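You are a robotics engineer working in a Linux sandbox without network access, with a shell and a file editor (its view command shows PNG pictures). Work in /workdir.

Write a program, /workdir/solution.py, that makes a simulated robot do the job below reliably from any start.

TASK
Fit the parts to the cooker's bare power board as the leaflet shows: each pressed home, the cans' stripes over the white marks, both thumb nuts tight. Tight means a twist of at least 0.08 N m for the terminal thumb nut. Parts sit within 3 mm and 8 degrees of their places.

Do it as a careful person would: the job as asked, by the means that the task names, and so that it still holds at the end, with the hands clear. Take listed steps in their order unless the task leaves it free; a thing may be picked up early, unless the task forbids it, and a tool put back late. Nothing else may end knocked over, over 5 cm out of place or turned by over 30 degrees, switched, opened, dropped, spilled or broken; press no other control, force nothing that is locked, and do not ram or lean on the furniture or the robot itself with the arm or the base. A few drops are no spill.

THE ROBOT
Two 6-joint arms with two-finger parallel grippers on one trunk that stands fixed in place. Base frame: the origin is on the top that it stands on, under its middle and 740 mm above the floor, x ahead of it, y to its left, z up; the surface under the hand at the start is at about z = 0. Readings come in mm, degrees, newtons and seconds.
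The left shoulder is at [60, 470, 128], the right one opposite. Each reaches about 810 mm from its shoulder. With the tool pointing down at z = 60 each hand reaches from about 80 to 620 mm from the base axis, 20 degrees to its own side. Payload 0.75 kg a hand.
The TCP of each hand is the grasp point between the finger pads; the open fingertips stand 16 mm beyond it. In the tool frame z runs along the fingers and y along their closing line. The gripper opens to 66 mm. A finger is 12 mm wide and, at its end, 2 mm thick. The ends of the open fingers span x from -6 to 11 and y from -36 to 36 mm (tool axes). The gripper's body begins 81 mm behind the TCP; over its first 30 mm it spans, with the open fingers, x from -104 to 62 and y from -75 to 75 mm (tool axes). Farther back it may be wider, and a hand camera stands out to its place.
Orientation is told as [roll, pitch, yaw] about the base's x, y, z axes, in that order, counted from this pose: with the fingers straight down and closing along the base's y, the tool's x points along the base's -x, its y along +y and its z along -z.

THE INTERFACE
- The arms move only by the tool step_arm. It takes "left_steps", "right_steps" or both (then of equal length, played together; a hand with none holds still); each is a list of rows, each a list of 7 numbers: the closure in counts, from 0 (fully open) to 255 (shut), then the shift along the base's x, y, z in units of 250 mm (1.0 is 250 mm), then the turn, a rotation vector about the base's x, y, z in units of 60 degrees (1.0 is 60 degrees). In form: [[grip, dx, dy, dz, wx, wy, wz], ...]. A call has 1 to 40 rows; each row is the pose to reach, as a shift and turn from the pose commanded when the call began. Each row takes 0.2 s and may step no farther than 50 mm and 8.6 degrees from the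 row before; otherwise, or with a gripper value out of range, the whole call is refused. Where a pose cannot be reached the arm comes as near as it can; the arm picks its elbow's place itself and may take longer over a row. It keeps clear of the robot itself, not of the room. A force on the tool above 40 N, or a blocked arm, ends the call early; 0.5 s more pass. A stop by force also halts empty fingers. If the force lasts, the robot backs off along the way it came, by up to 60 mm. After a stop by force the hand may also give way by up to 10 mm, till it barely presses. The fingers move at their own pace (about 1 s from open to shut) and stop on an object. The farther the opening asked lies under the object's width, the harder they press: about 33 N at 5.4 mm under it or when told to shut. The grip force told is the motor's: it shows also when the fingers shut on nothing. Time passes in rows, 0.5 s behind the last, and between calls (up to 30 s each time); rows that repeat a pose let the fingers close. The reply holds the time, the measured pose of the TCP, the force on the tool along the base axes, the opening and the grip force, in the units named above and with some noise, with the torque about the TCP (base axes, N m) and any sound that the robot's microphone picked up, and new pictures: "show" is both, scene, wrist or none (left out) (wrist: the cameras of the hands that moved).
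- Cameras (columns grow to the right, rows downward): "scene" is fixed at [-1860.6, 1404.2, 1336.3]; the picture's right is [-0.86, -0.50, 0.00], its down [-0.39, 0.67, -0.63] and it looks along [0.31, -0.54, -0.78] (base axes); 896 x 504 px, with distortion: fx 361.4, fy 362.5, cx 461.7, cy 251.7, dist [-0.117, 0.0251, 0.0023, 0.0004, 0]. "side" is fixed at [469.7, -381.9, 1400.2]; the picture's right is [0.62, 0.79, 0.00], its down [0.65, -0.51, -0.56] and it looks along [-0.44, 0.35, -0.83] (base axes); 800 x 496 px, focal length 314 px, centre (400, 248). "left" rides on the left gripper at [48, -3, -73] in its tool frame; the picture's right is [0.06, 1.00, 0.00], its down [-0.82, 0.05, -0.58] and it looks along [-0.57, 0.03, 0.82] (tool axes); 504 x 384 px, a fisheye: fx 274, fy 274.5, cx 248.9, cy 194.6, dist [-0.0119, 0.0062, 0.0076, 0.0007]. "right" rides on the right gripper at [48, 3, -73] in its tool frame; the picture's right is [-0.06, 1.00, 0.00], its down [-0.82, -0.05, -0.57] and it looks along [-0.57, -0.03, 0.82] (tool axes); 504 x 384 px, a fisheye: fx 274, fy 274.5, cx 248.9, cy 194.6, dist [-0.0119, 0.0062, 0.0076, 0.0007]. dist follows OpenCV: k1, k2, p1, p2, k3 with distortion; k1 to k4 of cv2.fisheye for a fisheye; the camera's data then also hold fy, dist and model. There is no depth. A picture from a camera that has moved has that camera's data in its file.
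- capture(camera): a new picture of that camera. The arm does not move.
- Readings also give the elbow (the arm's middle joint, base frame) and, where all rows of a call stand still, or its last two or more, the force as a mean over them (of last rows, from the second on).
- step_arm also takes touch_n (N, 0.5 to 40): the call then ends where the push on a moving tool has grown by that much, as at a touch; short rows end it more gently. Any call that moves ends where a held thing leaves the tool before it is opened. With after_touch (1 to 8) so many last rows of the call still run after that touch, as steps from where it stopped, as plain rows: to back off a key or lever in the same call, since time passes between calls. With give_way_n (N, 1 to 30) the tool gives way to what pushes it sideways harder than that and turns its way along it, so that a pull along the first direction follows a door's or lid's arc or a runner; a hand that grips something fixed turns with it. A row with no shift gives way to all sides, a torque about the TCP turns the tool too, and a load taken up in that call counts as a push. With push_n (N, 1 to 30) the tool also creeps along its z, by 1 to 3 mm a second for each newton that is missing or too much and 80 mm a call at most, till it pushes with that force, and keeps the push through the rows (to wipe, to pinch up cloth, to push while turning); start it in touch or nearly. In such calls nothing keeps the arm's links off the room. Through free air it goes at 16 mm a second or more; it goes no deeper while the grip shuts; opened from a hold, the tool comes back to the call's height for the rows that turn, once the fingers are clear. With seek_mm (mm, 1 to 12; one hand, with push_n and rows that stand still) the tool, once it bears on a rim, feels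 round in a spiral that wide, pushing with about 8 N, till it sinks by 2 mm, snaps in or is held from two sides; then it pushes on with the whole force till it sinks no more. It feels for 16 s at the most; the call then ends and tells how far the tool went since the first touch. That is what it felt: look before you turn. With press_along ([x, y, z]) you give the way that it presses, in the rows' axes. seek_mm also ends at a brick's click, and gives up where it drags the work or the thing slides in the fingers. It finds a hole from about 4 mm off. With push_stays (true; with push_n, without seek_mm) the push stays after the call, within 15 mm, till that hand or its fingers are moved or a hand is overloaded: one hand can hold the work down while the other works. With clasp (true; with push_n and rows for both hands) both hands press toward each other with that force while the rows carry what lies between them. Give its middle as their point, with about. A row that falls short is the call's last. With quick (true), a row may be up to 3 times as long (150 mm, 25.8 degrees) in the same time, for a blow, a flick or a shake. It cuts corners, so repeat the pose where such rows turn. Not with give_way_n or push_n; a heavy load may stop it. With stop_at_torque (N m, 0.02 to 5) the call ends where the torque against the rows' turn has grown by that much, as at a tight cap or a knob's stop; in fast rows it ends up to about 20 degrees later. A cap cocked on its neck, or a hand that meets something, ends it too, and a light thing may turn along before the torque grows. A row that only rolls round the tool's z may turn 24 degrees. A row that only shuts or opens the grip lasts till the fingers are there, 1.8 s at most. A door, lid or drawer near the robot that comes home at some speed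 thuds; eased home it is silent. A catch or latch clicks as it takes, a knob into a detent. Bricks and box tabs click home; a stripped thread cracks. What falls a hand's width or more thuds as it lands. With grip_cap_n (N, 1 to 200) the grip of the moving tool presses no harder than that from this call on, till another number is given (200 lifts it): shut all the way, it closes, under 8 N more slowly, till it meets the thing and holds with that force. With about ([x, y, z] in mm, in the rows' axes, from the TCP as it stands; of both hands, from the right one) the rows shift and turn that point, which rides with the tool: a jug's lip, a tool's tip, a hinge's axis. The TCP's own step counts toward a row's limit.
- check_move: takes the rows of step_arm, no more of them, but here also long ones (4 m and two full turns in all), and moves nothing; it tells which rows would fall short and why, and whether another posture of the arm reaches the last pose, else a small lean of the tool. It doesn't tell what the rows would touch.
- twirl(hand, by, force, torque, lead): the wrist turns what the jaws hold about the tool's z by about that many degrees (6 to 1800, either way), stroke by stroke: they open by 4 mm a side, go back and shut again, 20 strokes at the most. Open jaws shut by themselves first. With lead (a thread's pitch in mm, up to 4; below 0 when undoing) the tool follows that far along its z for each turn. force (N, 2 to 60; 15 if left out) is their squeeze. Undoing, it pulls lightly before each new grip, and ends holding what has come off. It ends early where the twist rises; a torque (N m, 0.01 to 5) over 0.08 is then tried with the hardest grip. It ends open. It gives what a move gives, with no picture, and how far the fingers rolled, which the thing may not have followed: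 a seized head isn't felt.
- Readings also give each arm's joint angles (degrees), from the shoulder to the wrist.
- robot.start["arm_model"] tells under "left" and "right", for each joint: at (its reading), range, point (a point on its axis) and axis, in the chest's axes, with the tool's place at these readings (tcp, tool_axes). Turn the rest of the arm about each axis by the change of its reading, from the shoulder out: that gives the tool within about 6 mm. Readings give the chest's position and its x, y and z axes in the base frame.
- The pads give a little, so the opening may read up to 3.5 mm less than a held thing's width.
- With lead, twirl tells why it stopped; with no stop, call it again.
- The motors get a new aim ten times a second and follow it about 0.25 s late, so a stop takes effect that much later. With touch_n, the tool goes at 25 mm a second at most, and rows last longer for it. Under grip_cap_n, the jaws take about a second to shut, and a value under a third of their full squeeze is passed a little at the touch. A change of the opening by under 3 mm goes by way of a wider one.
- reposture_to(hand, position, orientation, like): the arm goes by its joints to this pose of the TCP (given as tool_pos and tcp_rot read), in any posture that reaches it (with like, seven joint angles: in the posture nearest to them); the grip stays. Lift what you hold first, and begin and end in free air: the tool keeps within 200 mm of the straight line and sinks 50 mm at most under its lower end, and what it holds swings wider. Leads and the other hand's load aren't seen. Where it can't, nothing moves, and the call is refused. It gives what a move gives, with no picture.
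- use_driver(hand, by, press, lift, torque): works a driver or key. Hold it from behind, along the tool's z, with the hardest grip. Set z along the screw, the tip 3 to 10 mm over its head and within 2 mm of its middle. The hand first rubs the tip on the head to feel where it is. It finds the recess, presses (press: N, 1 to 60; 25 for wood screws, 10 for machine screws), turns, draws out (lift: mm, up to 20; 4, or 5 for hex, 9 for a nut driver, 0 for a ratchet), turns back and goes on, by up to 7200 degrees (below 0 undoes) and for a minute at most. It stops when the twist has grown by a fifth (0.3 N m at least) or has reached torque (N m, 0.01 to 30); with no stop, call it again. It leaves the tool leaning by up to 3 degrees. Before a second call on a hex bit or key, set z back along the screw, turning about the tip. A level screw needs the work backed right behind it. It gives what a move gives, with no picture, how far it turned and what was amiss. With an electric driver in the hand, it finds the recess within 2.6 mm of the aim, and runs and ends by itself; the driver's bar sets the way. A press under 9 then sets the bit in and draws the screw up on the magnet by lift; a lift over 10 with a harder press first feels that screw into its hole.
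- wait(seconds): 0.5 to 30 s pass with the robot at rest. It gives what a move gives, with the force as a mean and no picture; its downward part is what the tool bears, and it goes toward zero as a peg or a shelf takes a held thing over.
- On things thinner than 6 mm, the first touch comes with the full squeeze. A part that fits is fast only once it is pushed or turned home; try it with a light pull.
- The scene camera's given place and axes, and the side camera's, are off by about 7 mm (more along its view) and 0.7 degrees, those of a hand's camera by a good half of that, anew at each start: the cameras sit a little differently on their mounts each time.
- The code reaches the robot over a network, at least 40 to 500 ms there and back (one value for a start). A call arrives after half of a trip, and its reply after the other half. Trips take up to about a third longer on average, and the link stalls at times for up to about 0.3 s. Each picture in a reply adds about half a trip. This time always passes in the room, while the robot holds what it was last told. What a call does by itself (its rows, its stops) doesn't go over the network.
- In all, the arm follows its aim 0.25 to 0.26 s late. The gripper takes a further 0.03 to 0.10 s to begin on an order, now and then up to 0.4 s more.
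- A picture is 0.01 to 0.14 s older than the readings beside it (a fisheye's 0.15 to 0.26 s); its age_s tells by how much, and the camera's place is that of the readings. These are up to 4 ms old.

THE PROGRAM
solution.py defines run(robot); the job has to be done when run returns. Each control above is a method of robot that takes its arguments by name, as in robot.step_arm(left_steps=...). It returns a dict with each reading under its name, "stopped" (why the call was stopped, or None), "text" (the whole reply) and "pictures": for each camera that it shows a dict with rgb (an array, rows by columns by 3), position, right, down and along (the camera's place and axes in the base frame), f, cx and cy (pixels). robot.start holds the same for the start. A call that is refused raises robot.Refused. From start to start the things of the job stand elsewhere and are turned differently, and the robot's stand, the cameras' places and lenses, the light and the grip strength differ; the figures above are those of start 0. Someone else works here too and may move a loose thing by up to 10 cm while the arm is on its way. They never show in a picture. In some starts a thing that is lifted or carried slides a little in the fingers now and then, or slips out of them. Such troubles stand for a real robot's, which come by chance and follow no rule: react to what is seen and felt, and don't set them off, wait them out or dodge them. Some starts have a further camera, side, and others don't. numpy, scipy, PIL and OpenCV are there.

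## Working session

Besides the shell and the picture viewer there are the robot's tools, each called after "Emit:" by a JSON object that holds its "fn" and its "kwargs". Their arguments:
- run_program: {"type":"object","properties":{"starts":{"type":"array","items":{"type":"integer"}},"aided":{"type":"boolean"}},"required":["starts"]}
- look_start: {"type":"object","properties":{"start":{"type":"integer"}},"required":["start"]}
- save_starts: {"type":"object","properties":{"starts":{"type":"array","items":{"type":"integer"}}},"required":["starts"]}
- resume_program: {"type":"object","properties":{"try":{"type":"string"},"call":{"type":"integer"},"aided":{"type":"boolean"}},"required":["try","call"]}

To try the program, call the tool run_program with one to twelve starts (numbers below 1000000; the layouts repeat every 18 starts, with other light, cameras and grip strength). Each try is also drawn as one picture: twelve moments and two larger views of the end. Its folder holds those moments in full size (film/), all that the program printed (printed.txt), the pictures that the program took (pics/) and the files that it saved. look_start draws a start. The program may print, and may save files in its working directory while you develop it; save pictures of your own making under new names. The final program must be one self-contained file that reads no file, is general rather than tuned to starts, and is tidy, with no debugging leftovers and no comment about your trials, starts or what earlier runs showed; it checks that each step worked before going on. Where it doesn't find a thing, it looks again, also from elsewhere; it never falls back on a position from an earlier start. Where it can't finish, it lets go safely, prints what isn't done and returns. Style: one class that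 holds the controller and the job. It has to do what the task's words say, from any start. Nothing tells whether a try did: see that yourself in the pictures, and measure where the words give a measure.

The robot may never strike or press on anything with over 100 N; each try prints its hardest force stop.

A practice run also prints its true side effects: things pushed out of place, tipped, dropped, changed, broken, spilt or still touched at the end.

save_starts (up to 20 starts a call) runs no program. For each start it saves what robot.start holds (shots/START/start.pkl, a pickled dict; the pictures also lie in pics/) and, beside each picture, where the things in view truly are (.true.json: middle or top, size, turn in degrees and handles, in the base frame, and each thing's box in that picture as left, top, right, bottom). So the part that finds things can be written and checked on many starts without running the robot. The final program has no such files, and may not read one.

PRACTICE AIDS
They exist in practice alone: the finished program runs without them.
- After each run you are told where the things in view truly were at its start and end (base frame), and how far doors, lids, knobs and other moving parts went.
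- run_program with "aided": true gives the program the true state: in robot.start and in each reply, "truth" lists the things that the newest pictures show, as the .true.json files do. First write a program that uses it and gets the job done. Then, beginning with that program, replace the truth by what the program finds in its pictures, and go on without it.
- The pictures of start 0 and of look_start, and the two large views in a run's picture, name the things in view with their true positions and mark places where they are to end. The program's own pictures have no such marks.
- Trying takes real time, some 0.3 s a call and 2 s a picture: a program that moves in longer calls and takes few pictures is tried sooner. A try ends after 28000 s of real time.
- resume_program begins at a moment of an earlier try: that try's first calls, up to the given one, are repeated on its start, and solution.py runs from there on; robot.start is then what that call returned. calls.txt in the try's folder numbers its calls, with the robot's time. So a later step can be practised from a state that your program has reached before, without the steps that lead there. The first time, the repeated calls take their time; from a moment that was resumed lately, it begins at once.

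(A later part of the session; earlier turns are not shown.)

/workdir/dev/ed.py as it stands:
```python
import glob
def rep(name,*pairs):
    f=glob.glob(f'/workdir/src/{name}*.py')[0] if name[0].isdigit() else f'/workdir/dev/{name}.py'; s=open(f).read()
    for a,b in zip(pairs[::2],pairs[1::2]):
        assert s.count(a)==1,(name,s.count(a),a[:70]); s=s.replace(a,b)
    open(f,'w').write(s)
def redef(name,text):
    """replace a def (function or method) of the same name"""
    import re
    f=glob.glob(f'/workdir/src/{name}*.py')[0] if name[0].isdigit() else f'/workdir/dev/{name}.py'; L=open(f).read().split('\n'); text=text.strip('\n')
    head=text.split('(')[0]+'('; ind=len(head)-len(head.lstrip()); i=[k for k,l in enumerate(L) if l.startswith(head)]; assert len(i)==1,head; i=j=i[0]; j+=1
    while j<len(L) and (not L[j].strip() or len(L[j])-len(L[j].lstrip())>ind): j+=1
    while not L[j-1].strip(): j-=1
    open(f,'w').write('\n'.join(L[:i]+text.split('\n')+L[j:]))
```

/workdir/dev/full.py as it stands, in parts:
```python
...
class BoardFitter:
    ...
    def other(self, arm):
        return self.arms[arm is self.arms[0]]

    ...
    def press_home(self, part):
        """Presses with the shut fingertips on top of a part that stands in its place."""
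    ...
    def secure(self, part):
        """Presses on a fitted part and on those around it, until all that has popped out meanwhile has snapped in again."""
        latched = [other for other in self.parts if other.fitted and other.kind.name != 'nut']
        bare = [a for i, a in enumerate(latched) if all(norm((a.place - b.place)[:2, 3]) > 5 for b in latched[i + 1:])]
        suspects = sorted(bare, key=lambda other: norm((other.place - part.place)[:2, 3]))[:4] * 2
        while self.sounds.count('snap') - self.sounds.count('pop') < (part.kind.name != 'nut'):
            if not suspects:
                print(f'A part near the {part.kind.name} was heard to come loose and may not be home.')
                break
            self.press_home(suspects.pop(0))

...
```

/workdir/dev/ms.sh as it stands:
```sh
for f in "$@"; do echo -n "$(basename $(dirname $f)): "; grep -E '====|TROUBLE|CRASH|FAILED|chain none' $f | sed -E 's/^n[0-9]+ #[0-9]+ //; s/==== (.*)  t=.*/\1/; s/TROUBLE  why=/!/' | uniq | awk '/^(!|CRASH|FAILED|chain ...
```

```bash
cd /workdir/src; cat 00_head.py 20_kit.py 55_search.py; cat ../dev/build.py; ls ../dev/*.py | wc -l; cat ../dev/e0.py 2>/dev/null | head -120
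```

```text
"""Fits the parts to the cooker's power board, in the order of the leaflet.

Lengths are in mm and angles in degrees; a pose is a 4 x 4 matrix.  The board's
frame has x along the board's long side, y towards the heat sink and z = 0 on
the bench.  A part's frame has its origin under the middle of its body and is
parallel to the board's frame once the part is fitted.
"""
from itertools import compress, islice, product
from types import SimpleNamespace as Record

import cv2
import numpy as np
from scipy import ndimage
from scipy.spatial import ConvexHull
from scipy.spatial.transform import Rotation

# ------------------------------------------------------------------- the kit

PLANK_Z, FOAM_Z, BOARD_Z = 12.0, 21.0, 42.0
PIN, FOAM_X = 7.0, (-207.5, 207.5)
POSTS, POST_Z, STUD_Z = [(87, 8), (87, -44)], 56.0, 64.0
FUSE_CLIPS = [(-84.5, -52), (-59.5, -52)]
STANDS, FUSE_RESTS = [(20, -119), (70, -119)], [(-62.5, -120), (-37.5, -120)]

# Each paint's colour in full light, its darkest and brightest shade, and the most white that it mirrors.
PAINTS = {
    'black': ((60, 56, 51), 0.2, 1.4, 170), 'navy': ((58, 62, 118), 0.25, 1.2, 130),
    'blue': ((85, 145, 230), 0.2, 1.1, 170), 'brown': ((125, 72, 48), 0.3, 1.1, 130),
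    'yellow': ((232, 190, 36), 0.3, 1.15, 130), 'brass': ((225, 165, 45), 0.2, 1.2, 110),
    'copper': ((150, 70, 28), 0.1, 1.2, 60), 'green': ((85, 170, 88), 0.25, 1.1, 70),
    'white': ((230, 222, 212), 0.35, 1.2, 0), 'metal': ((215, 203, 186), 0.12, 1.5, 60),
    'mat': ((102, 140, 112), 0.2, 1.35, 130), 'wood': ((220, 176, 124), 0.2, 1.25, 110),
    'foam': ((225, 170, 166), 0.25, 1.2, 90), 'board': ((224, 186, 100), 0.3, 1.2, 220),
    'slate': ((78, 86, 94), 0.3, 1.3, 90), 'fins': ((215, 203, 186), 0.12, 1.5, 60)}
PAINT = {name: index for index, name in enumerate(PAINTS)}


def box(size, z=0.0, y=0.0):
    return np.array(list(product((-0.5, 0.5), (-0.5, 0.5), (0, 1)))) * size + (0, y, z)


def drum(profile, axis=Z, z=0.0, angles=np.arange(0, 360, 12)):
    """Corners of a turned shape; its profile lists diameters and their places along the axis."""
    rings = [(turn(Z, angles) @ (diameter / 2, 0, along)) for diameter, along in profile]
    return np.roll(np.vstack(rings), axis - Z, axis=1) + (0, 0, z)


def solid(paint, corners):
    hull = ConvexHull(corners)
    return Record(paint=PAINT[paint], hull=hull, planes=np.unique(hull.equations.round(5), axis=0))


def cast(solids, origins, ways):
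    """For each ray: how far it goes to the first solid, and that solid's normal and paint there."""
    reach, normals, paints = np.full(len(origins), np.inf), np.zeros(origins.shape), np.zeros(len(origins), int)
    for s in solids:
        slope = ways @ s.planes[:, :3].T + 1e-9
        t = -(origins @ s.planes[:, :3].T + s.planes[:, 3]) / slope
        entering, leaving = np.where(slope < 0, t, -np.inf), np.where(slope > 0, t, np.inf).min(1)
        hit = (np.maximum(entering.max(1), 0) < leaving) & (entering.max(1) < reach)
        reach[hit], normals[hit], paints[hit] = entering[hit].max(1), s.planes[entering[hit].argmax(1), :3], s.paint
    return reach, normals, paints


def skin_of(solids, low, high, count):
    """Points all over some solids, with paints and with normals as long as the areas they stand for."""
    cells = np.maximum(np.round((high - low) * count / np.cbrt(np.prod(high - low))), 3).astype(int)
    step, pieces = (high - low) / cells, []
    for axis, sign in product((X, Y, Z), (-1, 1)):
        lines = [low[i] + step[i] * (np.arange(cells[i]) + 0.5) if i != axis else [-99.0 * sign] for i in range(3)]
        origins, way = np.array(list(product(*lines))), EYE[axis] * sign
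        reach, normals, paints = cast(solids, origins, way[None])
        hit = np.isfinite(reach)
        areas = abs(normals[hit, axis:axis + 1]) * np.prod(step) / step[axis]
        pieces.append((origins[hit] + reach[hit, None] * way, normals[hit] * areas, paints[hit]))
    points, normals, paints = map(np.concatenate, zip(*pieces))
    return Record(points=np.float32(points), normals=np.float32(normals), paints=paints)


def outline_of(solids, wires, spacing):
    """Short strokes along the edges of some solids and along thin wires."""
    edges = [(a, b, np.zeros((2, 3))) for a, b in np.reshape(wires, (-1, 2, 3))]
    for hull in (s.hull for s in solids if s.paint != PAINT['fins']):
        for face, corner in product(range(len(hull.simplices)), range(3)):
            normals = hull.equations[[face, hull.neighbors[face, corner]], :3]
            if face < hull.neighbors[face, corner] and normals[0] @ normals[1] < 0.999:
                edges.append((*hull.points[np.delete(hull.simplices[face], corner)], normals))
    strokes = []
    for a, b, normals in edges:
        count = int(np.ceil(norm(b - a) / (spacing if norm(b - a) > PIN else 1.5)))
        strokes += [(a + (b - a) * (i + 0.5) / count, (b - a) / count, normals) for i in range(count)]
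    points, ways, normals = map(np.array, zip(*strokes))
    return Record(points=points, ways=ways, normals=normals, wire=~normals.any((1, 2)),
                  sharp=(normals[:, 0] * normals[:, 1]).sum(1) < 0.6)


def kind_of(name, places, solids, grips, pins=(), either_way=True, ribs=(), seat=BOARD_Z, rests=(), entry=PIN, faint=False):
    """A kind of part.  Its first solid has its most telling paint; rests are the spots on the plank that are made for it."""
    paints, solids = [paint for paint, _ in solids], [solid(*each) for each in solids]
    corners = np.vstack([s.hull.points for s in solids])
    low, high = corners.min(0), corners.max(0)
    wires = [((x, y, -0.8), (x, y, 0.8 - PIN)) for x, y in pins] + list(ribs)
    skins = [skin_of(solids, low, high, count) for count in (6, 16)]
    tips = [(x, y, z) for x, y in pins for z in (-PIN, -PIN / 2, -1.2)]
    points = np.vstack([skins[0].points[::3], *tips, *(s.hull.points[::1 + len(s.hull.points) // 30] for s in solids)])
    return Record(name=name, places=places, seat=seat, rests=rests, solids=solids, paints=paints, pins=list(pins),
                  grips=grips, round=grips[0].axis is None, either_way=either_way, size=high - low,
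                  faint=faint, entry=entry, striped=grips[0].axis is None and not either_way,
                  middle=(low + high) / 2, radius=norm(high - low) / 2, low=low - (0, 0, PIN * bool(pins)), high=high,
                  outline=outline_of(solids, wires, norm(high - low) / 16), skins=skins, points=points)


def grip(axis, width, x=(0,), y=(0,), z=(0,)):
    """Where the pads may meet on a part, closing along an axis of it or, with None, along any diameter."""
    return Record(axis=axis, width=width, pads=np.array(list(product(x, y, z)), float))


def row(*xs, y=0.0):
    return [(x, y) for x in xs]


def brick(paint, length, width, height):
    x, z = (5 - length / 2, 0, length / 2 - 5), (4.5, height / 2, height - 4.5)
    y = (4 - width / 2, 0, width / 2 - 4) if width > 10 else (0,)
    return ([(paint, box((length, width, height)))],
            [grip(X, length, y=y, z=z), grip(Y, width, x=x, z=z), grip(Z, height, y=y, z=(height / 2,))])


def can(paint, diameter, height):
    stripe = [drum([(diameter + 0.1, 0.05), (diameter + 0.1, height + 0.05)], angles=np.arange(144, 217, 12)),
              drum([(0.7 * diameter, height + 0.05)], angles=(144, 216))]
    return ([(paint, drum([(diameter, 0), (diameter, height)])), ('white', np.vstack(stripe)),
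             ('metal', drum([(0.7 * diameter, height - 2), (0.7 * diameter, height + 0.1)]))],
            [grip(None, diameter, z=(3.5, height / 2, height - 3.5))])


def clip_leg(side):
    flare = [box((12.5, 0.7, 0), 4, 5.65 * side), box((12.5, 0.7, 0), 0, 7 * side)]
    return [('metal', box((12.5, 0.7, 9.8), 4, 5.65 * side)), ('metal', np.vstack(flare)[::2])]


RING = [(20 + 11 * np.cos(a), 5.6 * np.sin(a)) for a in np.linspace(-1.5, 1.5, 7)]
KINDS = {kind.name: kind for kind in (
    kind_of('rectifier', [(48, 29.2)], *brick('black', 30, 5, 22), row(-12, -4, 4, 12), rests=[(175, 25, 32)]),
    kind_of('transistor', [(8, 29.2)], *brick('black', 16, 5, 22), row(-5.4, 0, 5.4), rests=[(235, -85, 32)]),
    kind_of('heat sink', [(30, 47)],
            [('fins', box((75.9, 19, 23.8), y=4.9)), ('metal', box((76, 30, 3))), ('metal', box((76, 3, 24), y=-13.5)),
             ('metal', box((76, 1.2, 24), y=14.4))],
            [grip(Y, 30, x=(-24, -5.5, 10, 24), z=(5, 12, 20.5)), grip(Z, 24, x=(-28, -18, -4, 10, 20, 31), y=(-9, 0, 9), z=(12,))],
            row(-30, 22, y=5), either_way=False, ribs=[((-37, y, 23.9), (37, y, 23.9)) for y in (-4, 0.6, 5.2, 9.8)]),
    kind_of('clip', [(48, 30.85), (8, 30.85)], [('metal', box((12.5, 12, 0.7), 13.8)), *clip_leg(1), *clip_leg(-1)],
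            [grip(Y, 12, z=(6, 13)), grip(X, 12.5, y=(-4, 4), z=(4,))],
            seat=53, entry=13, rests=[(x, y, 26.2) for x, y in STANDS], faint=True),
    kind_of('nut', POSTS, [('brass', drum([(16, 3), (16, 11)])), ('brass', drum([(10, 0), (10, 4)])),
                           ('copper', drum([(5.4, 4), (5.4, 11.05)]))], [grip(None, 16, z=(7,))], seat=POST_Z, entry=STUD_Z - POST_Z),
    kind_of('varistor', [(-28, -52)],
            [('blue', drum([(14.5, -2.6), (15.6, -1.5), (15.6, 1.5), (14.5, 2.6)], Y, 9.5)), ('blue', box((10, 4, 4)))],
            [grip(Y, 5, x=(-3.5, 0, 3.5), z=(6, 12)), grip(X, 16, z=(9.5,))], row(-3.75, 3.75), rests=[(-240, -30, 29.7)]),
    kind_of('fuse', [(-72, -52)],
            [('white', drum([(6.2, -10), (6.2, 10)], X, 3.2))] + [('metal', drum([(6.4, x), (6.4, x + 6)], X, 3.2)) for x in (-16, 10)],
            [grip(Y, 6.2, z=(2.2,))], seat=45.8, entry=10, rests=[(*np.mean(FUSE_RESTS, 0), 24.8)], faint=True),
    kind_of('transformer', [(6, -14)],
            [('green', box((10, 14, 10.3), 4.2)), ('black', box((18.4, 16, 2.5))), ('black', box((19, 7, 15), 2))],
            [grip(X, 19, z=(4, 8.5, 13)), grip(Y, 14, z=(10.5,))], row(-6, 6, y=-5) + row(-6, 6, y=5)),
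    kind_of('buzzer', [(43, -12)], [('black', drum([(14, 0), (14, 10)]))], [grip(None, 14, z=(2.5, 5, 7.5))], row(-3.8, 3.8)),
    kind_of('blue can', [(8, -50), (41, -50)], *can('navy', 12.5, 20), row(-2.5, 2.5), either_way=False),
    kind_of('brown can', [(-32, -20)], *can('brown', 16, 25), row(-3.75, 3.75), either_way=False),
    kind_of('yellow box', [(-78, -18)], *brick('yellow', 31, 13, 22), row(-13.5, 13.5)),
    kind_of('blue box', [(-45, 14)], *brick('blue', 36, 14, 25), row(-15, 15)),
    kind_of('black box', [(-45, 50)], *brick('black', 36, 17, 27), row(-15, 15)),
    kind_of('choke', [(-87, 32)], [('copper', drum(RING, X, 18.6, np.arange(0, 360, 15))), ('black', box((14, 26, 3)))],
            [grip(Y, 31, x=(-1.5, 1.5), z=(18.6,)), grip(X, 11.5, z=(28.5,)), grip(X, 11.5, y=(-10, 10), z=(18.6,)),
             grip(Z, 34.2, x=(-1.5, 1.5), z=(17.1,))], [(0, -9), (0, 9)]),
)}
SEARCH_ORDER = ['fuse', 'clip', 'varistor', 'rectifier', 'transistor', 'blue box', 'yellow box', 'choke', 'heat sink',
                'brown can', 'black box', 'transformer', 'blue can', 'nut', 'buzzer']



    # ---- finding parts

    def take_stock(self, views):
        """Learns the cameras' colours from the mat, and where the leaflet and the parts lie."""
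        self.plank = self.board
        for part in self.parts:
            part.pose = part.share = None
        around = grid((340, 170), 10).reshape(-1, 3)
        around = apply(self.plank, around[(abs(around[:, :2]) > (320, 155)).any(1)])
        for arm in self.arms:
            seen = np.vstack([sample(np.dstack([view.rgb, view.free]), project(view, around))
                              for view in views if view.arm is arm])
            arm.gain = np.median(seen[seen[:, 3] > 0, :3], 0) / MAT_COLOUR
            arm.palette = palette(arm.gain)
        self.leaflet = find_leaflet(views, self.plank)
        chart, parts = self.chart(views), sorted(self.parts, key=lambda part: SEARCH_ORDER.index(part.kind.name))
        for part in parts:
            part.pose = next(self.candidates(part.kind, chart), None)
        glimpsed = sorted(((part, part.pose) for part in parts if part.pose is not None), key=lambda pair: pair[1][Y, 3])
        missing = [(part, T) for part, T in glimpsed if not self.inspect(part)]
        for part in parts:
            if part.pose is None:
                self.search(part, chart)
        for part, T in missing:
            if part.pose is None:
                self.search_around(part, T)

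    def ground(self, points):
        """The points of the bench, plank, foam or board that lie under the given ones."""
        points = points * (1.0, 1.0, 0.0)
        for b in plank_blocks(self.plank)[:3] + board_blocks(self.board)[:2]:
            points[(abs(apply(b.into, points)) < b.half)[..., :2].all(-1), Z] = b.high[Z]
        return points

    def chart(self, views):
        """Pictures of the bench, with how much each paint stands out at points just above it."""
        points = self.ground(apply(self.plank, grid((531, 339), 3) - (0, 21, 0))) + np.array([7, 14, 22])[:, None, None, None] * EYE[Z]
        return Record(views=views, points=points, paints=plan_view(views, points, self.scenery()), things={}, searched=set())

    def candidates(self, kind, chart):
        """Rough poses at which a chart seems to show a part that is not accounted for, the likeliest first."""
        for T in self.plank @ centred(kind, EYE, np.reshape(kind.rests, (-1, 3))):
            if all(part.pose is None or norm((part.pose - T)[:3, 3]) > 12 for part in self.parts):
                yield T
        scenery, found = self.scenery(), []
        free = distances(chart.points, scenery).min(0) > 1
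        colour = sum(chart.paints[PAINT[name]] for name in kind.paints[:2] if name == kind.paints[0] or name == 'black') * free
        maps = np.array([blur(level, kind.radius / 9) - 0.8 * blur(level, kind.radius / 3) for level in colour]) * free
        peaks = (maps == ndimage.maximum_filter(maps, 9)) & (maps > max(0.2 * maps.max(), 0.015))
        unclaimed = [spot for spot in chart.things.values() if distances(spot, scenery) > 1] * (kind.name in chart.searched)
        chart.searched.add(kind.name)
        for spot in [*chart.points[peaks][np.argsort(-maps[peaks])[:8]], *unclaimed]:
            patches, fits = [patch_of(view, spot, kind.radius + 22, scenery) for view in best_views(chart.views, spot, 4)], []
            for T in self.starts(kind, patches, spot) if patches else ():
                T = refine(patches, kind, T)
                score, share = likeness(patches, kind, T)
                fits.append(((score - 2 * unrest(kind, T, scenery)) * max(share - 0.2, 0) * (3 if in_foam(T) else 1), T))
            found += sorted(fits, key=lambda fit: fit[0])[-1:]
        self.note('candidates ' + kind.name, found=[(round(m), *middle_of(kind, T)[:2].astype(int).tolist()) for m, T in found if m > 0])
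        poses = []
        for merit, T in sorted(found, key=lambda fit: -fit[0]):
            if merit > 0.5 and all(gap(kind, T, other)[0] > 15 for other in poses) and not self.count_at(kind, T):
                poses.append(T)
                chart.things[tuple(middle_of(kind, T) // 30)] = middle_of(kind, T)
        yield from poses

    def count_at(self, kind, T):
        """How many parts of a kind are taken to be at a pose."""
        return sum(part.kind is kind and part.pose is not None and gap(kind, part.pose, T)[0] < 9 for part in self.parts)

    def starts(self, kind, patches, spot):
        """Poses from which to fit a part near a spot: those that suit the colours, and standing ones."""
        poses = [*rough_poses(patches, kind, spot, 10)[0], centred(kind, self.plank[:3, :3], spot)]
        for z in {0, -kind.low[Z]}:
            standing = pose(self.plank[:3, :3], self.ground(spot + grid((12, 12), 1.5).reshape(-1, 3)) + (0, 0, z))
            poses.append(standing[cover(patches, kind.skins[0], standing).argmax()])
        return poses

    def nearer_arm(self, point):
        return self.arms[int(point[Y] < 0)]

    def look_at(self, part, views, arm=None, **sides):
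        """Adds close views of a part to a list, and gives the patches of them all."""
        spot = middle_of(part.kind, part.pose)
        views += self.close_views(arm or self.nearer_arm(spot), spot, part.kind.radius, part, **sides)
        return [patch_of(view, middle_of(part.kind, part.pose), part.kind.radius + 22, self.scenery(part)) for view in views]

    def inspect(self, part):
        """Finds a part's exact pose from close by.  Tells whether the part is there; if not, its pose is forgotten."""
        kind, views = part.kind, []
        for azimuths, slant in (((-60, 180, 60), 30), ((120, 180, -120), 55)):
            patches, scenery = self.look_at(part, views, azimuths=azimuths, slant=slant), self.scenery(part)
            if len(patches) < 2:
                score = share = 0
                continue
            upright = kind.faint and part.pose[Z, 3] > 16 and part.pose[Z, Z] > 0.95
            T = refine(patches, kind, part.pose, UPRIGHT if upright else doubt_of(2, 2))
            (score, share), (moved, turned) = likeness(patches, kind, T), gap(kind, T, part.pose)
            if part.share and share > 0.9 * part.share and moved < 2.5 and turned < 6:
                self.note('again', part, T, views, part.pose, score=score, share=share)
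                part.pose = T
                return True
            if upright:
                T, lead = shifted_pose(patches, kind, part.pose, grid((9, 9), 3), UPRIGHT), np.inf
            else:
                starts = [part.pose, *self.starts(kind, patches, middle_of(kind, part.pose))]
                T, _, lead = best_pose(patches, kind, starts, lambda T: unrest(kind, T, scenery))
            score, share = likeness(patches, kind, T)
            plain = in_foam(T) and not (kind.round and kind.pins)
            part.pose, part.share, part.sure = T, None, plain and kind.either_way or lead > (2 if plain else 4)
            self.note('inspect', part, T, views, score=score, share=share, lead=lead)
            if share < STILL_THERE or share > RECOGNISED + 0.05 and (part.sure or in_foam(T) and kind.either_way):
                break
        stands_out = score > (4 if kind.faint else 13) or share > RECOGNISED + 0.05 and self.in_place(part)
        found = stands_out and share > RECOGNISED - 0.1 * (score > 150) and self.count_at(kind, part.pose) == 1
        part.pose, part.share = (part.pose, share) if found else (None, None)
        return found

    def search(self, part, chart):
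        """Inspects the spots at which a chart seems to show a part.  Tells whether it is at one."""
        for part.pose in islice(self.candidates(part.kind, chart), 3):
            if self.inspect(part):
                return True
        return False

    def search_around(self, part, T):
        spot = self.ground(T[None, :3, 3])[0]
        self.park(self.nearer_arm(spot))
        return self.search(part, self.chart(self.close_views(self.nearer_arm(spot), spot, 70, slant=20)))

    def find(self, part):
        """Looks for a part where it was last seen, then around there, then all over the bench."""
        last = part.pose
        if last is not None and (self.inspect(part) or self.search_around(part, last)):
            return
        for variant in (1, 2):
            if self.search(part, self.chart([view for arm in self.arms for view in self.survey_views(arm, variant)])):
                return
        part.pose = last
        raise RuntimeError(f'the {part.kind.name} was not found')

    def note(self, *facts, **figures):
        pass
import glob,sys
src=''.join(open(f).read() for f in sorted(glob.glob('/workdir/src/[0-9]*.py')))
open('/workdir/dev/full.py','w').write(src)
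if len(sys.argv)>1:
    if sys.argv[1]!='final': src+='\n\n'+''.join(open(f'/workdir/dev/{n}.py').read()+'\n' for n in ['dbg']+sys.argv[1:])
    open('/workdir/solution.py','w').write(src)
76
def run(robot):
    F = Dbg(robot); F.cap = 900
    for a in F.arms: F.resync(a, F.fine_joints(a))
    assert any(F.attempt(F.prepare) for _ in range(2))
    for part in F.parts:
        if F.reply['clock'] < 4200: F.fit(part)
    F.tag = ''
    for arm in F.arms: F.attempt(F.finish, arm)
    print('NOT FITTED', [p.kind.name for p in F.parts if not p.fitted])
```

```bash
cd /workdir; ls runs | tail -30; ls runs/029_start90 2>/dev/null; cat dev/dbg.py | head -90
```

```text
029_start93
029_start94
029_start95
029_start96
029_start97
029_start98
029_start99
030_start90
030_start91
030_start95
030_start97
031_start85
m_start20
m_start21
m_start22
m_start23
m_start24
m_start25
m_start26
m_start27
m_start28
m_start29
m_start30
m_start31
m_start32
m_start33
m_start34
m_start35
m_start36
m_start37
calls.txt
film
film.png
log.pkl
log.txt
pics
printed.txt
solution.py
import pickle, time, sys, os, traceback, copy
np.set_printoptions(suppress=True, linewidth=220, precision=1)
cv2.setNumThreads(1)
TRUE = {'rectifier': 'bridge rectifier', 'transistor': 'power transistor', 'heat sink': 'finned heat sink', 'clip': 'spring clip', 'nut': 'terminal thumb nut', 'varistor': 'disc varistor', 'fuse': 'ceramic fuse', 'transformer': 'small transformer', 'buzzer': 'round buzzer', 'choke': 'ring choke'}


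def fmt(v):
    return '%.2f' % v if isinstance(v, (float, np.floating)) else '[' + ' '.join('%.1f' % x for x in v) + ']' if isinstance(v, np.ndarray) and v.ndim == 1 else str(v)


class Cap(BaseException): pass


class Dbg(BoardFitter):
    def __init__(self, robot):
        self.f = open('log.txt', 'w'); self.pk = open('log.pkl', 'wb'); self.n = 0; self.nv = 0; self.nn = 0; self.tag = ''; self.T = []
        self.t0 = time.time()
        super().__init__(robot)
        self.dump('start', robot.start)

    def dump(self, kind, x):
        pickle.dump((kind, self.tag, x), self.pk); self.pk.flush()

    def log(self, *a):
        print(*a, file=self.f); self.f.flush()

    def state(self):
        parts = [dict(p.__dict__, kind=p.kind.name, holder=p.holder and p.holder.name) for p in self.parts]
        return dict(parts=parts, board=self.board, plank=self.plank, leaflet=self.leaflet, arms=[dict(errors=a.errors, aim=a.aim, grip=a.grip, mount=a.mount, gain=a.__dict__.get('gain')) for a in self.arms],
                    reply={a: b for a, b in self.reply.items() if a not in ('pictures', 'truth', 'text', 'arm_model')})

    def restore(self, s):
        self.board, self.plank, self.leaflet = s['board'], s['plank'], s['leaflet']
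        for a, d in zip(self.arms, s['arms']):
            if a.palette is None: a.palette = palette(d['gain'])
            a.__dict__.update(d); a.held = None
        for p, d in zip(self.parts, s['parts']):
            p.__dict__.update(d, kind=p.kind, place=p.place, bounds=p.bounds, holder=d['holder'] and self.arms[d['holder'] == 'right'])
            if p.holder: p.holder.held = p

    def call(self, control, **k):
        o = super().call(control, **k); self.n += 1
        if o.get('truth'): self.T = o['truth']
        h = k.get('hand') or ('right' if 'right_steps' in k else 'left' if 'left_steps' in k else self.__dict__.get('lasth', 'left')); self.lasth = h
        extra = [l for l in o['text'].split('\n') if not l.startswith(('left_', 'right_', 'chest', 'clock', 'left joints', 'right joints', 'stops so far', 'truth'))]
        opts = {a: (np.round(b, 2) if not isinstance(b, (str, bool)) else b) for a, b in k.items() if a not in ('left_steps', 'right_steps', 'hand', 'show', 'like', 'position', 'orientation')}
        who = '/'.join(f.name for f in traceback.extract_stack()[-6:-1] if f.name not in ('run', 'play', 'call', 'send', 'main', 'move', 'fit', 'bring'))
        self.log('  #%d %.0fs %s %s' % (self.n, o['clock'], h[0], who), o[h + '_tool_pos'], o[h + '_tcp_rot'], 'F', o[h + '_wrist_force'], 'op', o[h + '_opening'], o[h + '_grip_force'], ' '.join(f'{a}={b}' for a, b in opts.items()), ' | '.join(extra))
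        if o['stopped'] or any(w in o['text'] for w in ('leant', 'out of reach', 'thud', 'pop', 'crack')) or control == 'twirl': self.log('! #%d' % self.n, h[0], who, ' | '.join(extra)[:230])
        self.dump('call', (control, k, {a: b for a, b in o.items() if a not in ('pictures', 'truth')}))
        return o

    def view(self, arm, *a, **k):
        v = super().view(arm, *a, **k); v.id = self.nv; self.nv += 1
        v.truth = self.reply.get('truth'); v.opening = float(self.read(arm, 'opening'))
        d = dict(v.__dict__); d['arm'] = arm.name; d['free'] = np.packbits(d['free'] > 0)
        self.dump('view', d); self.log('  view', v.id, arm.name, self.tag)
        return v

    def note(self, what, part=None, T=None, views=(), ref=None, **k):
        s = ''; self.nn += 1
        if what == 'TROUBLE' and not isinstance(sys.exc_info()[1], RuntimeError): self.log('CRASH', ' '.join(traceback.format_exc().split('\n')[-9:])[-700:])
        if 'chain' in k:
            c = k.pop('chain')
            s = 'none' if c is None else '%s %.1f ' % (''.join(a.name[0].upper() for a in c.arms), c.cost) + ' '.join('(w%.0f t%.0f p%s)' % (g.width, tilt_of(g.pose), fmt(apply(g.pose, [PAD])[0])) for g in c.grasps)
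            if c is not None and not part.holder: s += ' picktilt %.0f' % tilt_of(part.pose @ c.grasps[0].pose)
        if T is not None and ref is not None: s += 'd%s r%s' % (fmt((middle_of(part.kind, T) - middle_of(part.kind, ref)) @ ref[:3, :3]), fmt(spin_vector(ref[:3, :3].T @ T[:3, :3])))
        elif T is not None: s += 'at%s up%s' % (fmt(middle_of(part.kind, T)), fmt(T[2, :3]))
        if T is not None and views:
            c = apply(T, [(part.kind.low + part.kind.high) / 2])[0]
            ts = [t for v in views for t in v.truth or () if t['name'] == TRUE.get(part.kind.name, part.kind.name + ' capacitor')]
            if ts: t = min(ts, key=lambda t: norm(c - t['centre'])); s += ' TRUE%s tilt %s' % (fmt(t['centre'] - c), t['tilt'])
        self.log('n%d #%d %s %s' % (self.nn, self.n, what + (' ' + part.kind.name if part and not self.tag else ''), s), ' '.join(f'{a}={fmt(b)}' for a, b in k.items()))
        if part is not None: self.dump('note', Record(nn=self.nn, n=self.n, what=what, part=[p is part for p in self.parts].index(True), T=T, ref=ref, views=[v.id for v in views], k=k, state=self.state()))

    def take_stock(self, views):
        self.dump('prep', dict(ink=self.ink)); self.dump('survey', [v.id for v in views]); super().take_stock(views)

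    cap = 600

    def park(self, arm):
        if self.tag and self.reply['clock'] > self.until: self.until = 1e9; raise Cap('cap')
        super().park(arm)

    def fit(self, part):
        self.until = self.reply['clock'] + self.cap
        self.tag = part.kind.name; self.note('==== ' + self.tag, part, t=int(self.reply['clock']), real=int(time.time() - self.t0))
        try: ok = super().fit(part)
        except (Exception, Cap): self.log('CRASH', ' '.join(traceback.format_exc().split('\n')[-7:])[-500:]); ok = False
        self.until = 1e9
```

```bash
cd /workdir/dev; cat fin.py; ls ../runs | cut -c1-3 | sort | uniq -c | tail -22; cat ../runs/029_start90/printed.txt | tail -30
```

```text
# last truth of every fitted part in each start of a run
from ld import *
import glob,collections
for d in sorted(glob.glob('/workdir/runs/%03d_start*'%int(sys.argv[1]))):
    f=open(d+'/log.pkl','rb'); last={}; hold=None
    while 1:
        try: k,t,x=pickle.load(f)
        except EOFError: break
        if k=='view':
            for t in x.get('truth') or ():
                if 'holder' in t['name']: hold=t
                if hold and 40<t['centre'][2]<64 and abs(t['centre'][0]-hold['centre'][0])<80 and abs(t['centre'][1]-hold['centre'][1])<110:
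                    last[t['name'],round((t['centre'][0]-hold['centre'][0])/60)*('nut' in t['name']),int(t['centre'][1]-hold['centre'][1]<-25)]=t
    print(d[-2:],' '.join('%s:%.0f/%.0f'%(''.join(w[:2] for w in n.split()[:2]),(t['yaw']-hold['yaw']+90)%180-90,t['tilt']) for (n,_,_),t in sorted(last.items()) if 'nut' not in n))
      2 011
      8 012
      7 013
      1 014
      2 015
      2 016
      1 017
      1 018
      8 019
     10 020
      3 021
      3 022
      3 023
      2 024
      2 025
      9 026
      8 027
      9 028
     12 029
      4 030
      1 031
     18 m_s
Setback: the right hand missed the buzzer.
Setback: the buzzer sticks fast.
NOT FITTED []
```

```bash
cd /workdir/dev; for n in 19 20 26 27 28; do echo == $n; timeout 250 python3 fin.py $n 2>&1 | cut -c1-260; done
```

```text
== 19
38 blbo:0/1 blbo:0/0 blca:0/2 blca:0/1 brre:0/1 brca:0/0 cefu:0/15 diva:0/0 fihe:0/0 potr:0/0 rich:0/2 robu:0/0 smtr:0/2 spcl:0/5 spcl:1/0 yebo:0/2
39 blbo:0/0 blbo:0/1 blca:0/1 blca:0/0 brre:0/0 brca:0/0 cefu:0/15 diva:0/4 fihe:0/0 potr:0/0 rich:0/3 robu:0/1 smtr:0/0 spcl:0/0 spcl:0/0 yebo:0/0
40 blbo:0/0 blbo:0/0 blca:0/0 blca:0/3 brre:0/0 brca:0/0 cefu:0/15 diva:0/2 fihe:0/0 potr:0/1 rich:0/2 robu:0/1 smtr:0/0 spcl:0/0 spcl:0/6 yebo:0/3
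42 blbo:0/1 blbo:0/0 blca:0/1 blca:0/0 brre:0/2 brca:0/0 cefu:0/15 diva:0/2 fihe:0/0 potr:0/1 robu:0/2 smtr:0/0 spcl:0/0 yebo:0/1
43 blbo:0/0 blbo:0/1 blca:0/0 blca:0/1 brre:0/0 brca:0/1 cefu:0/15 diva:0/1 fihe:0/0 potr:0/1 rich:0/0 robu:0/1 smtr:0/2 spcl:0/0 yebo:0/0
44 blbo:0/1 blbo:0/0 blca:0/2 brre:0/1 brca:0/1 cefu:0/31 diva:6/0 fihe:0/0 potr:0/0 rich:0/0 robu:0/2 smtr:0/1 spcl:-2/0 spcl:0/6 yebo:0/1
45 blbo:0/0 blbo:0/0 blca:0/0 blca:0/1 brre:0/0 brca:0/3 cefu:0/15 diva:0/0 fihe:0/0 potr:0/2 rich:0/0 robu:0/0 smtr:0/0 spcl:-1/0 yebo:0/0
47 blbo:0/0 blbo:0/0 blca:0/2 brre:0/1 brca:0/0 cefu:0/16 diva:0/0 fihe:0/0 potr:0/0 rich:0/2 robu:0/1 smtr:0/1 spcl:1/0 spcl:1/0 yebo:0/1
== 20
46 blca:0/1 brre:0/0 cefu:0/13 potr:0/0 spcl:0/0 spcl:-1/0
48 blca:0/0 blca:0/1 brre:0/1 cefu:0/20 fihe:0/0 potr:0/0 spcl:0/0 spcl:0/0
49 blca:0/2 blca:0/3 brre:0/0 cefu:0/16 fihe:0/0 potr:0/1 spcl:-1/0 spcl:0/0
50 blca:0/0 blca:0/0 brre:0/1 cefu:0/15 fihe:0/0 potr:0/0 spcl:0/0 spcl:0/0
51 blca:0/0 blca:0/0 brre:0/0 cefu:0/15 fihe:0/0 potr:0/0 spcl:0/0 spcl:1/0
52 blca:0/0 blca:0/1 brre:0/0 cefu:0/13 fihe:0/0 potr:0/0 spcl:-1/0 spcl:0/0
53 blca:0/0 blca:0/3 brre:0/1 cefu:0/14 fihe:0/0 potr:0/0 spcl:1/0 spcl:0/0
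54 blca:0/0 blca:0/1 brre:0/0 cefu:0/14 fihe:0/0 potr:0/0 spcl:-1/0 spcl:0/0
62 blca:0/0 blca:0/1 brre:0/0 cefu:0/15 fihe:0/0 potr:0/0 spcl:-1/0 spcl:-1/0
65 blca:0/4 brre:0/3 brre:0/3 cefu:0/15 cibo:2/3 fihe:0/0 fihe:0/0 potr:0/0 spcl:1/0 spcl:1/0
== 26
72 blbo:0/0 blbo:0/0 blca:0/0 blca:0/0 brre:0/1 brca:0/0 cefu:0/19 diva:0/1 fihe:0/0 potr:0/0 rich:0/1 robu:0/0 smtr:0/1 spcl:0/0 spcl:0/0 yebo:0/2
73 blca:0/0 blca:0/2 brre:0/0 cefu:0/15 diva:0/0 potr:0/0 robu:0/0 smtr:0/2 spcl:0/0 spcl:0/0
74 blca:0/0 blca:0/3 brre:0/0 brca:0/1 cefu:0/15 diva:0/2 potr:0/0 robu:0/2 smtr:0/2 spcl:0/0 spcl:0/0 yebo:0/2
75 blbo:0/0 blbo:0/0 blca:0/3 blca:0/0 brre:0/1 brca:0/2 cefu:0/15 diva:0/2 fihe:0/0 potr:0/1 rich:0/0 robu:0/4 smtr:0/2 spcl:0/0 spcl:0/0 yebo:0/2
76 blbo:0/2 blbo:0/0 blca:0/1 blca:0/0 brre:0/2 brca:0/1 cefu:0/16 diva:0/1 fihe:0/0 potr:0/0 rich:0/1 robu:0/1 smtr:0/1 spcl:0/0 spcl:0/0 yebo:0/1
77 blbo:0/0 blbo:0/0 blca:0/3 blca:0/0 brre:0/1 brca:0/0 cefu:0/16 diva:0/1 fihe:0/0 potr:0/0 rich:0/2 robu:-17/1 smtr:0/2 spcl:0/0 spcl:0/0 yebo:0/1
78 blbo:0/2 blbo:0/1 blca:0/1 blca:0/2 brre:0/2 brca:0/2 cefu:0/19 diva:0/1 fihe:0/0 potr:0/0 rich:0/1 robu:0/1 smtr:0/1 spcl:0/0 spcl:0/0 yebo:0/1
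79 blbo:0/2 blbo:0/1 blca:26/0 blca:0/1 brre:0/0 brca:0/0 cefu:0/15 diva:0/0 fihe:0/0 potr:0/0 rich:0/2 robu:0/2 smtr:0/2 spcl:0/0 spcl:-1/0 yebo:0/1
80 blbo:0/2 blbo:0/1 blca:0/2 blca:0/0 brre:0/2 brca:0/0 cefu:0/15 diva:0/1 fihe:0/0 potr:0/0 rich:0/1 robu:0/3 smtr:0/2 spcl:0/0 spcl:0/0 yebo:0/2
== 27
73 brca:0/0 fihe:0/0
74 blca:0/0 blca:0/2 fihe:0/0
75 robu:0/0
76 smtr:0/1
77 
78 brca:0/0
79 blca:0/1
80 blca:0/1 robu:0/0
== 28
81 
82 
83 blbo:0/2 blbo:0/0 blca:0/1 blca:0/0 brre:0/1 brca:0/0 cefu:0/45 diva:0/0 fihe:-1/0 potr:0/0 rich:0/2 robu:0/0 smtr:0/1 spcl:-1/0 spcl:0/0 yebo:0/1
84 
85 
86 blbo:0/1 blbo:0/0 blca:0/1 blca:0/1 brre:0/0 brca:0/0 cefu:0/15 diva:0/1 fihe:0/0 potr:0/0 rich:0/2 robu:0/0 smtr:0/0 spcl:1/0 spcl:1/0 yebo:0/0
87 blbo:0/0 blbo:0/1 blca:0/0 blca:0/2 brre:0/0 brca:0/0 cefu:0/0 diva:0/3 fihe:0/0 potr:0/2 rich:0/3 robu:0/5 smtr:0/2 spcl:0/0 spcl:0/0 yebo:0/1
88 blbo:0/2 blbo:0/1 blca:0/0 blca:0/0 brre:0/0 brca:0/1 cefu:0/15 diva:0/1 fihe:0/0 potr:0/0 rich:0/1 robu:0/1 smtr:0/1 spcl:-1/0 spcl:0/0 yebo:0/0
89 blbo:0/0 blbo:0/0 blca:0/1 blca:0/0 brre:0/0 brca:0/2 cefu:0/15 diva:0/0 fihe:0/0 potr:0/0 rich:0/2 robu:0/2 smtr:0/2 spcl:-1/0 spcl:-1/0 yebo:0/1
```

```bash
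cd /workdir; sed -n 1,5p runs/029_start90/calls.txt | cut -c1-300; grep -n -i "snap\|torque" runs/029_start90/calls.txt | head -10 | cut -c1-300; wc runs/029_start90/calls.txt; ls runs/029_start90/pics | wc -l; ls runs/029_start90/pics | tail -4; ls runs/029_start90/film; df -h /workdir | tail -1; cat dev/nut.py dev/snd.py
```

```text
1 0.9 s reposture_to
2 1.8 s reposture_to
3 4.3 s step_arm
4 6.2 s step_arm
5 9.5 s step_arm
 1331  5324 29159 runs/029_start90/calls.txt
764
989_left.json
989_left.png
991_left.json
991_left.png
00_0s.png
01_50s.png
02_158s.png
03_264s.png
04_426s.png
05_807s.png
06_999s.png
07_1365s.png
08_1693s.png
09_2088s.png
10_2848s.png
11_3083s.png
/dev/vda        252G   21G   61G  26% /
from nv import *
for d in sorted(glob.glob('/workdir/runs/%03d_start*'%int(sys.argv[1]))):
    f=open(d+'/log.pkl','rb'); C=[]
    while 1:
        try: k,t,x=pickle.load(f)
        except Exception: break
        if k=='call' and t=='nut': C.append(x)
        if k=='note' and x.what=='==== nut': C.append(None)
        if t=='fuse': break
    out=[];tot=0
    for i,c in enumerate(C+[None]):
        if c is None:
            if out: print(d.split('start')[1],'total %4.0f'%tot,' '.join(out))
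            out=[];tot=0; continue
        if 'stop_at_torque' in c[1]:
            h='right' if 'right_steps' in c[1] else 'left'; a,b=C[i-1][2],c[2]
            dq=abs(b[h+'_joint angles'][6]-a[h+'_joint angles'][6]); tot+=dq; w=norm(np.subtract(a[h+'_tool_pos'],b[h+'_tool_pos']))
            tz=100*b[h+'_ft_torque'][2]
            out.append(('[%.0f° t%.0f w%.0f]'%(dq,tz,w)) if b['stopped'] else '%.0f'%tz+('w%.0f'%w)*int(w>2)+'~'*int(dq<180))
import sys,glob,re
for f in sorted(glob.glob('/workdir/runs/%03d_start*/log.txt'%int(sys.argv[1]))):
    out=[];tot=0
    for l in open(f):
        if '====' in l: out.append(' '+l.split('==== ')[1].split('  ')[0].replace(' ','')[:5]+':')
        m=re.search(r'heard: ([a-z, ]+)',l)
        if m and l.startswith('  #'):
            out.append(''.join(w.strip()[0].upper() for w in m[1].split(','))); tot+=m[1].count('snap')-m[1].count('pop')
    print(f.split('start')[1].split('/')[0],tot,''.join(out))
```

```bash
cd /workdir/dev; cat > /tmp/e.py <<'EOF'
from ed import *
rep('70', '''        latched = [other for other in self.parts if other.fitted and other.kind.name != 'nut']
''', '''        # The buzzer is so squat that it may have snapped in while leaning; a press levels it.
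        if part.kind.name == 'buzzer':
            self.press_home(part)
        latched = [other for other in self.parts if other.fitted and other.kind.name != 'nut']
''')
EOF
PYTHONPATH=. python3 /tmp/e.py; python3 build.py e0; (time timeout 550 python3 mock.py "range(29,30)" "range(18)" fast) 2>&1 | tail -8; bash ms.sh ../runs/m_start29/log.txt | tail -25 | cut -c1-200
```

```text
real	0m59.846s
user	0m49.853s
sys	0m0.412s
m_start29: 
```

```bash
cd /workdir/dev; grep -c . ../runs/m_start29/log.txt; grep -n "====\|pressed home\|TROUBLE\|CRASH" ../runs/m_start29/log.txt | cut -c1-160
```

```text
1209
5:n1 #4 ==== rectifier  t=5 real=0
48:n15 #24 ==== transistor  t=47 real=3
91:n29 #44 ==== heat sink  t=89 real=5
136:n43 #66 ==== clip  t=136 real=8
178:n57 #85 ==== clip  t=178 real=10
228:n71 #109 ==== nut  t=235 real=12
329:n94 #168 ==== nut  t=365 real=18
429:n117 #226 ==== varistor  t=489 real=23
473:n131 #247 ==== fuse  t=533 real=24
523:n145 #271 ==== transformer  t=589 real=25
567:n159 #292 ==== buzzer  t=635 real=26
697:n196 #360 pressed home  name=buzzer height=-0.18 sounds=snapsnapsnapsnapsnap
698:n197 #360 ==== blue can  t=774 real=36
794:n213 #428 ==== blue can  t=922 real=40
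866:n232 #467 ==== brown can  t=1009 real=43
935:n251 #503 ==== yellow box  t=1089 real=47
1004:n270 #539 ==== blue box  t=1166 real=50
1073:n289 #575 ==== black box  t=1241 real=53
1142:n308 #611 ==== choke  t=1319 real=56
```

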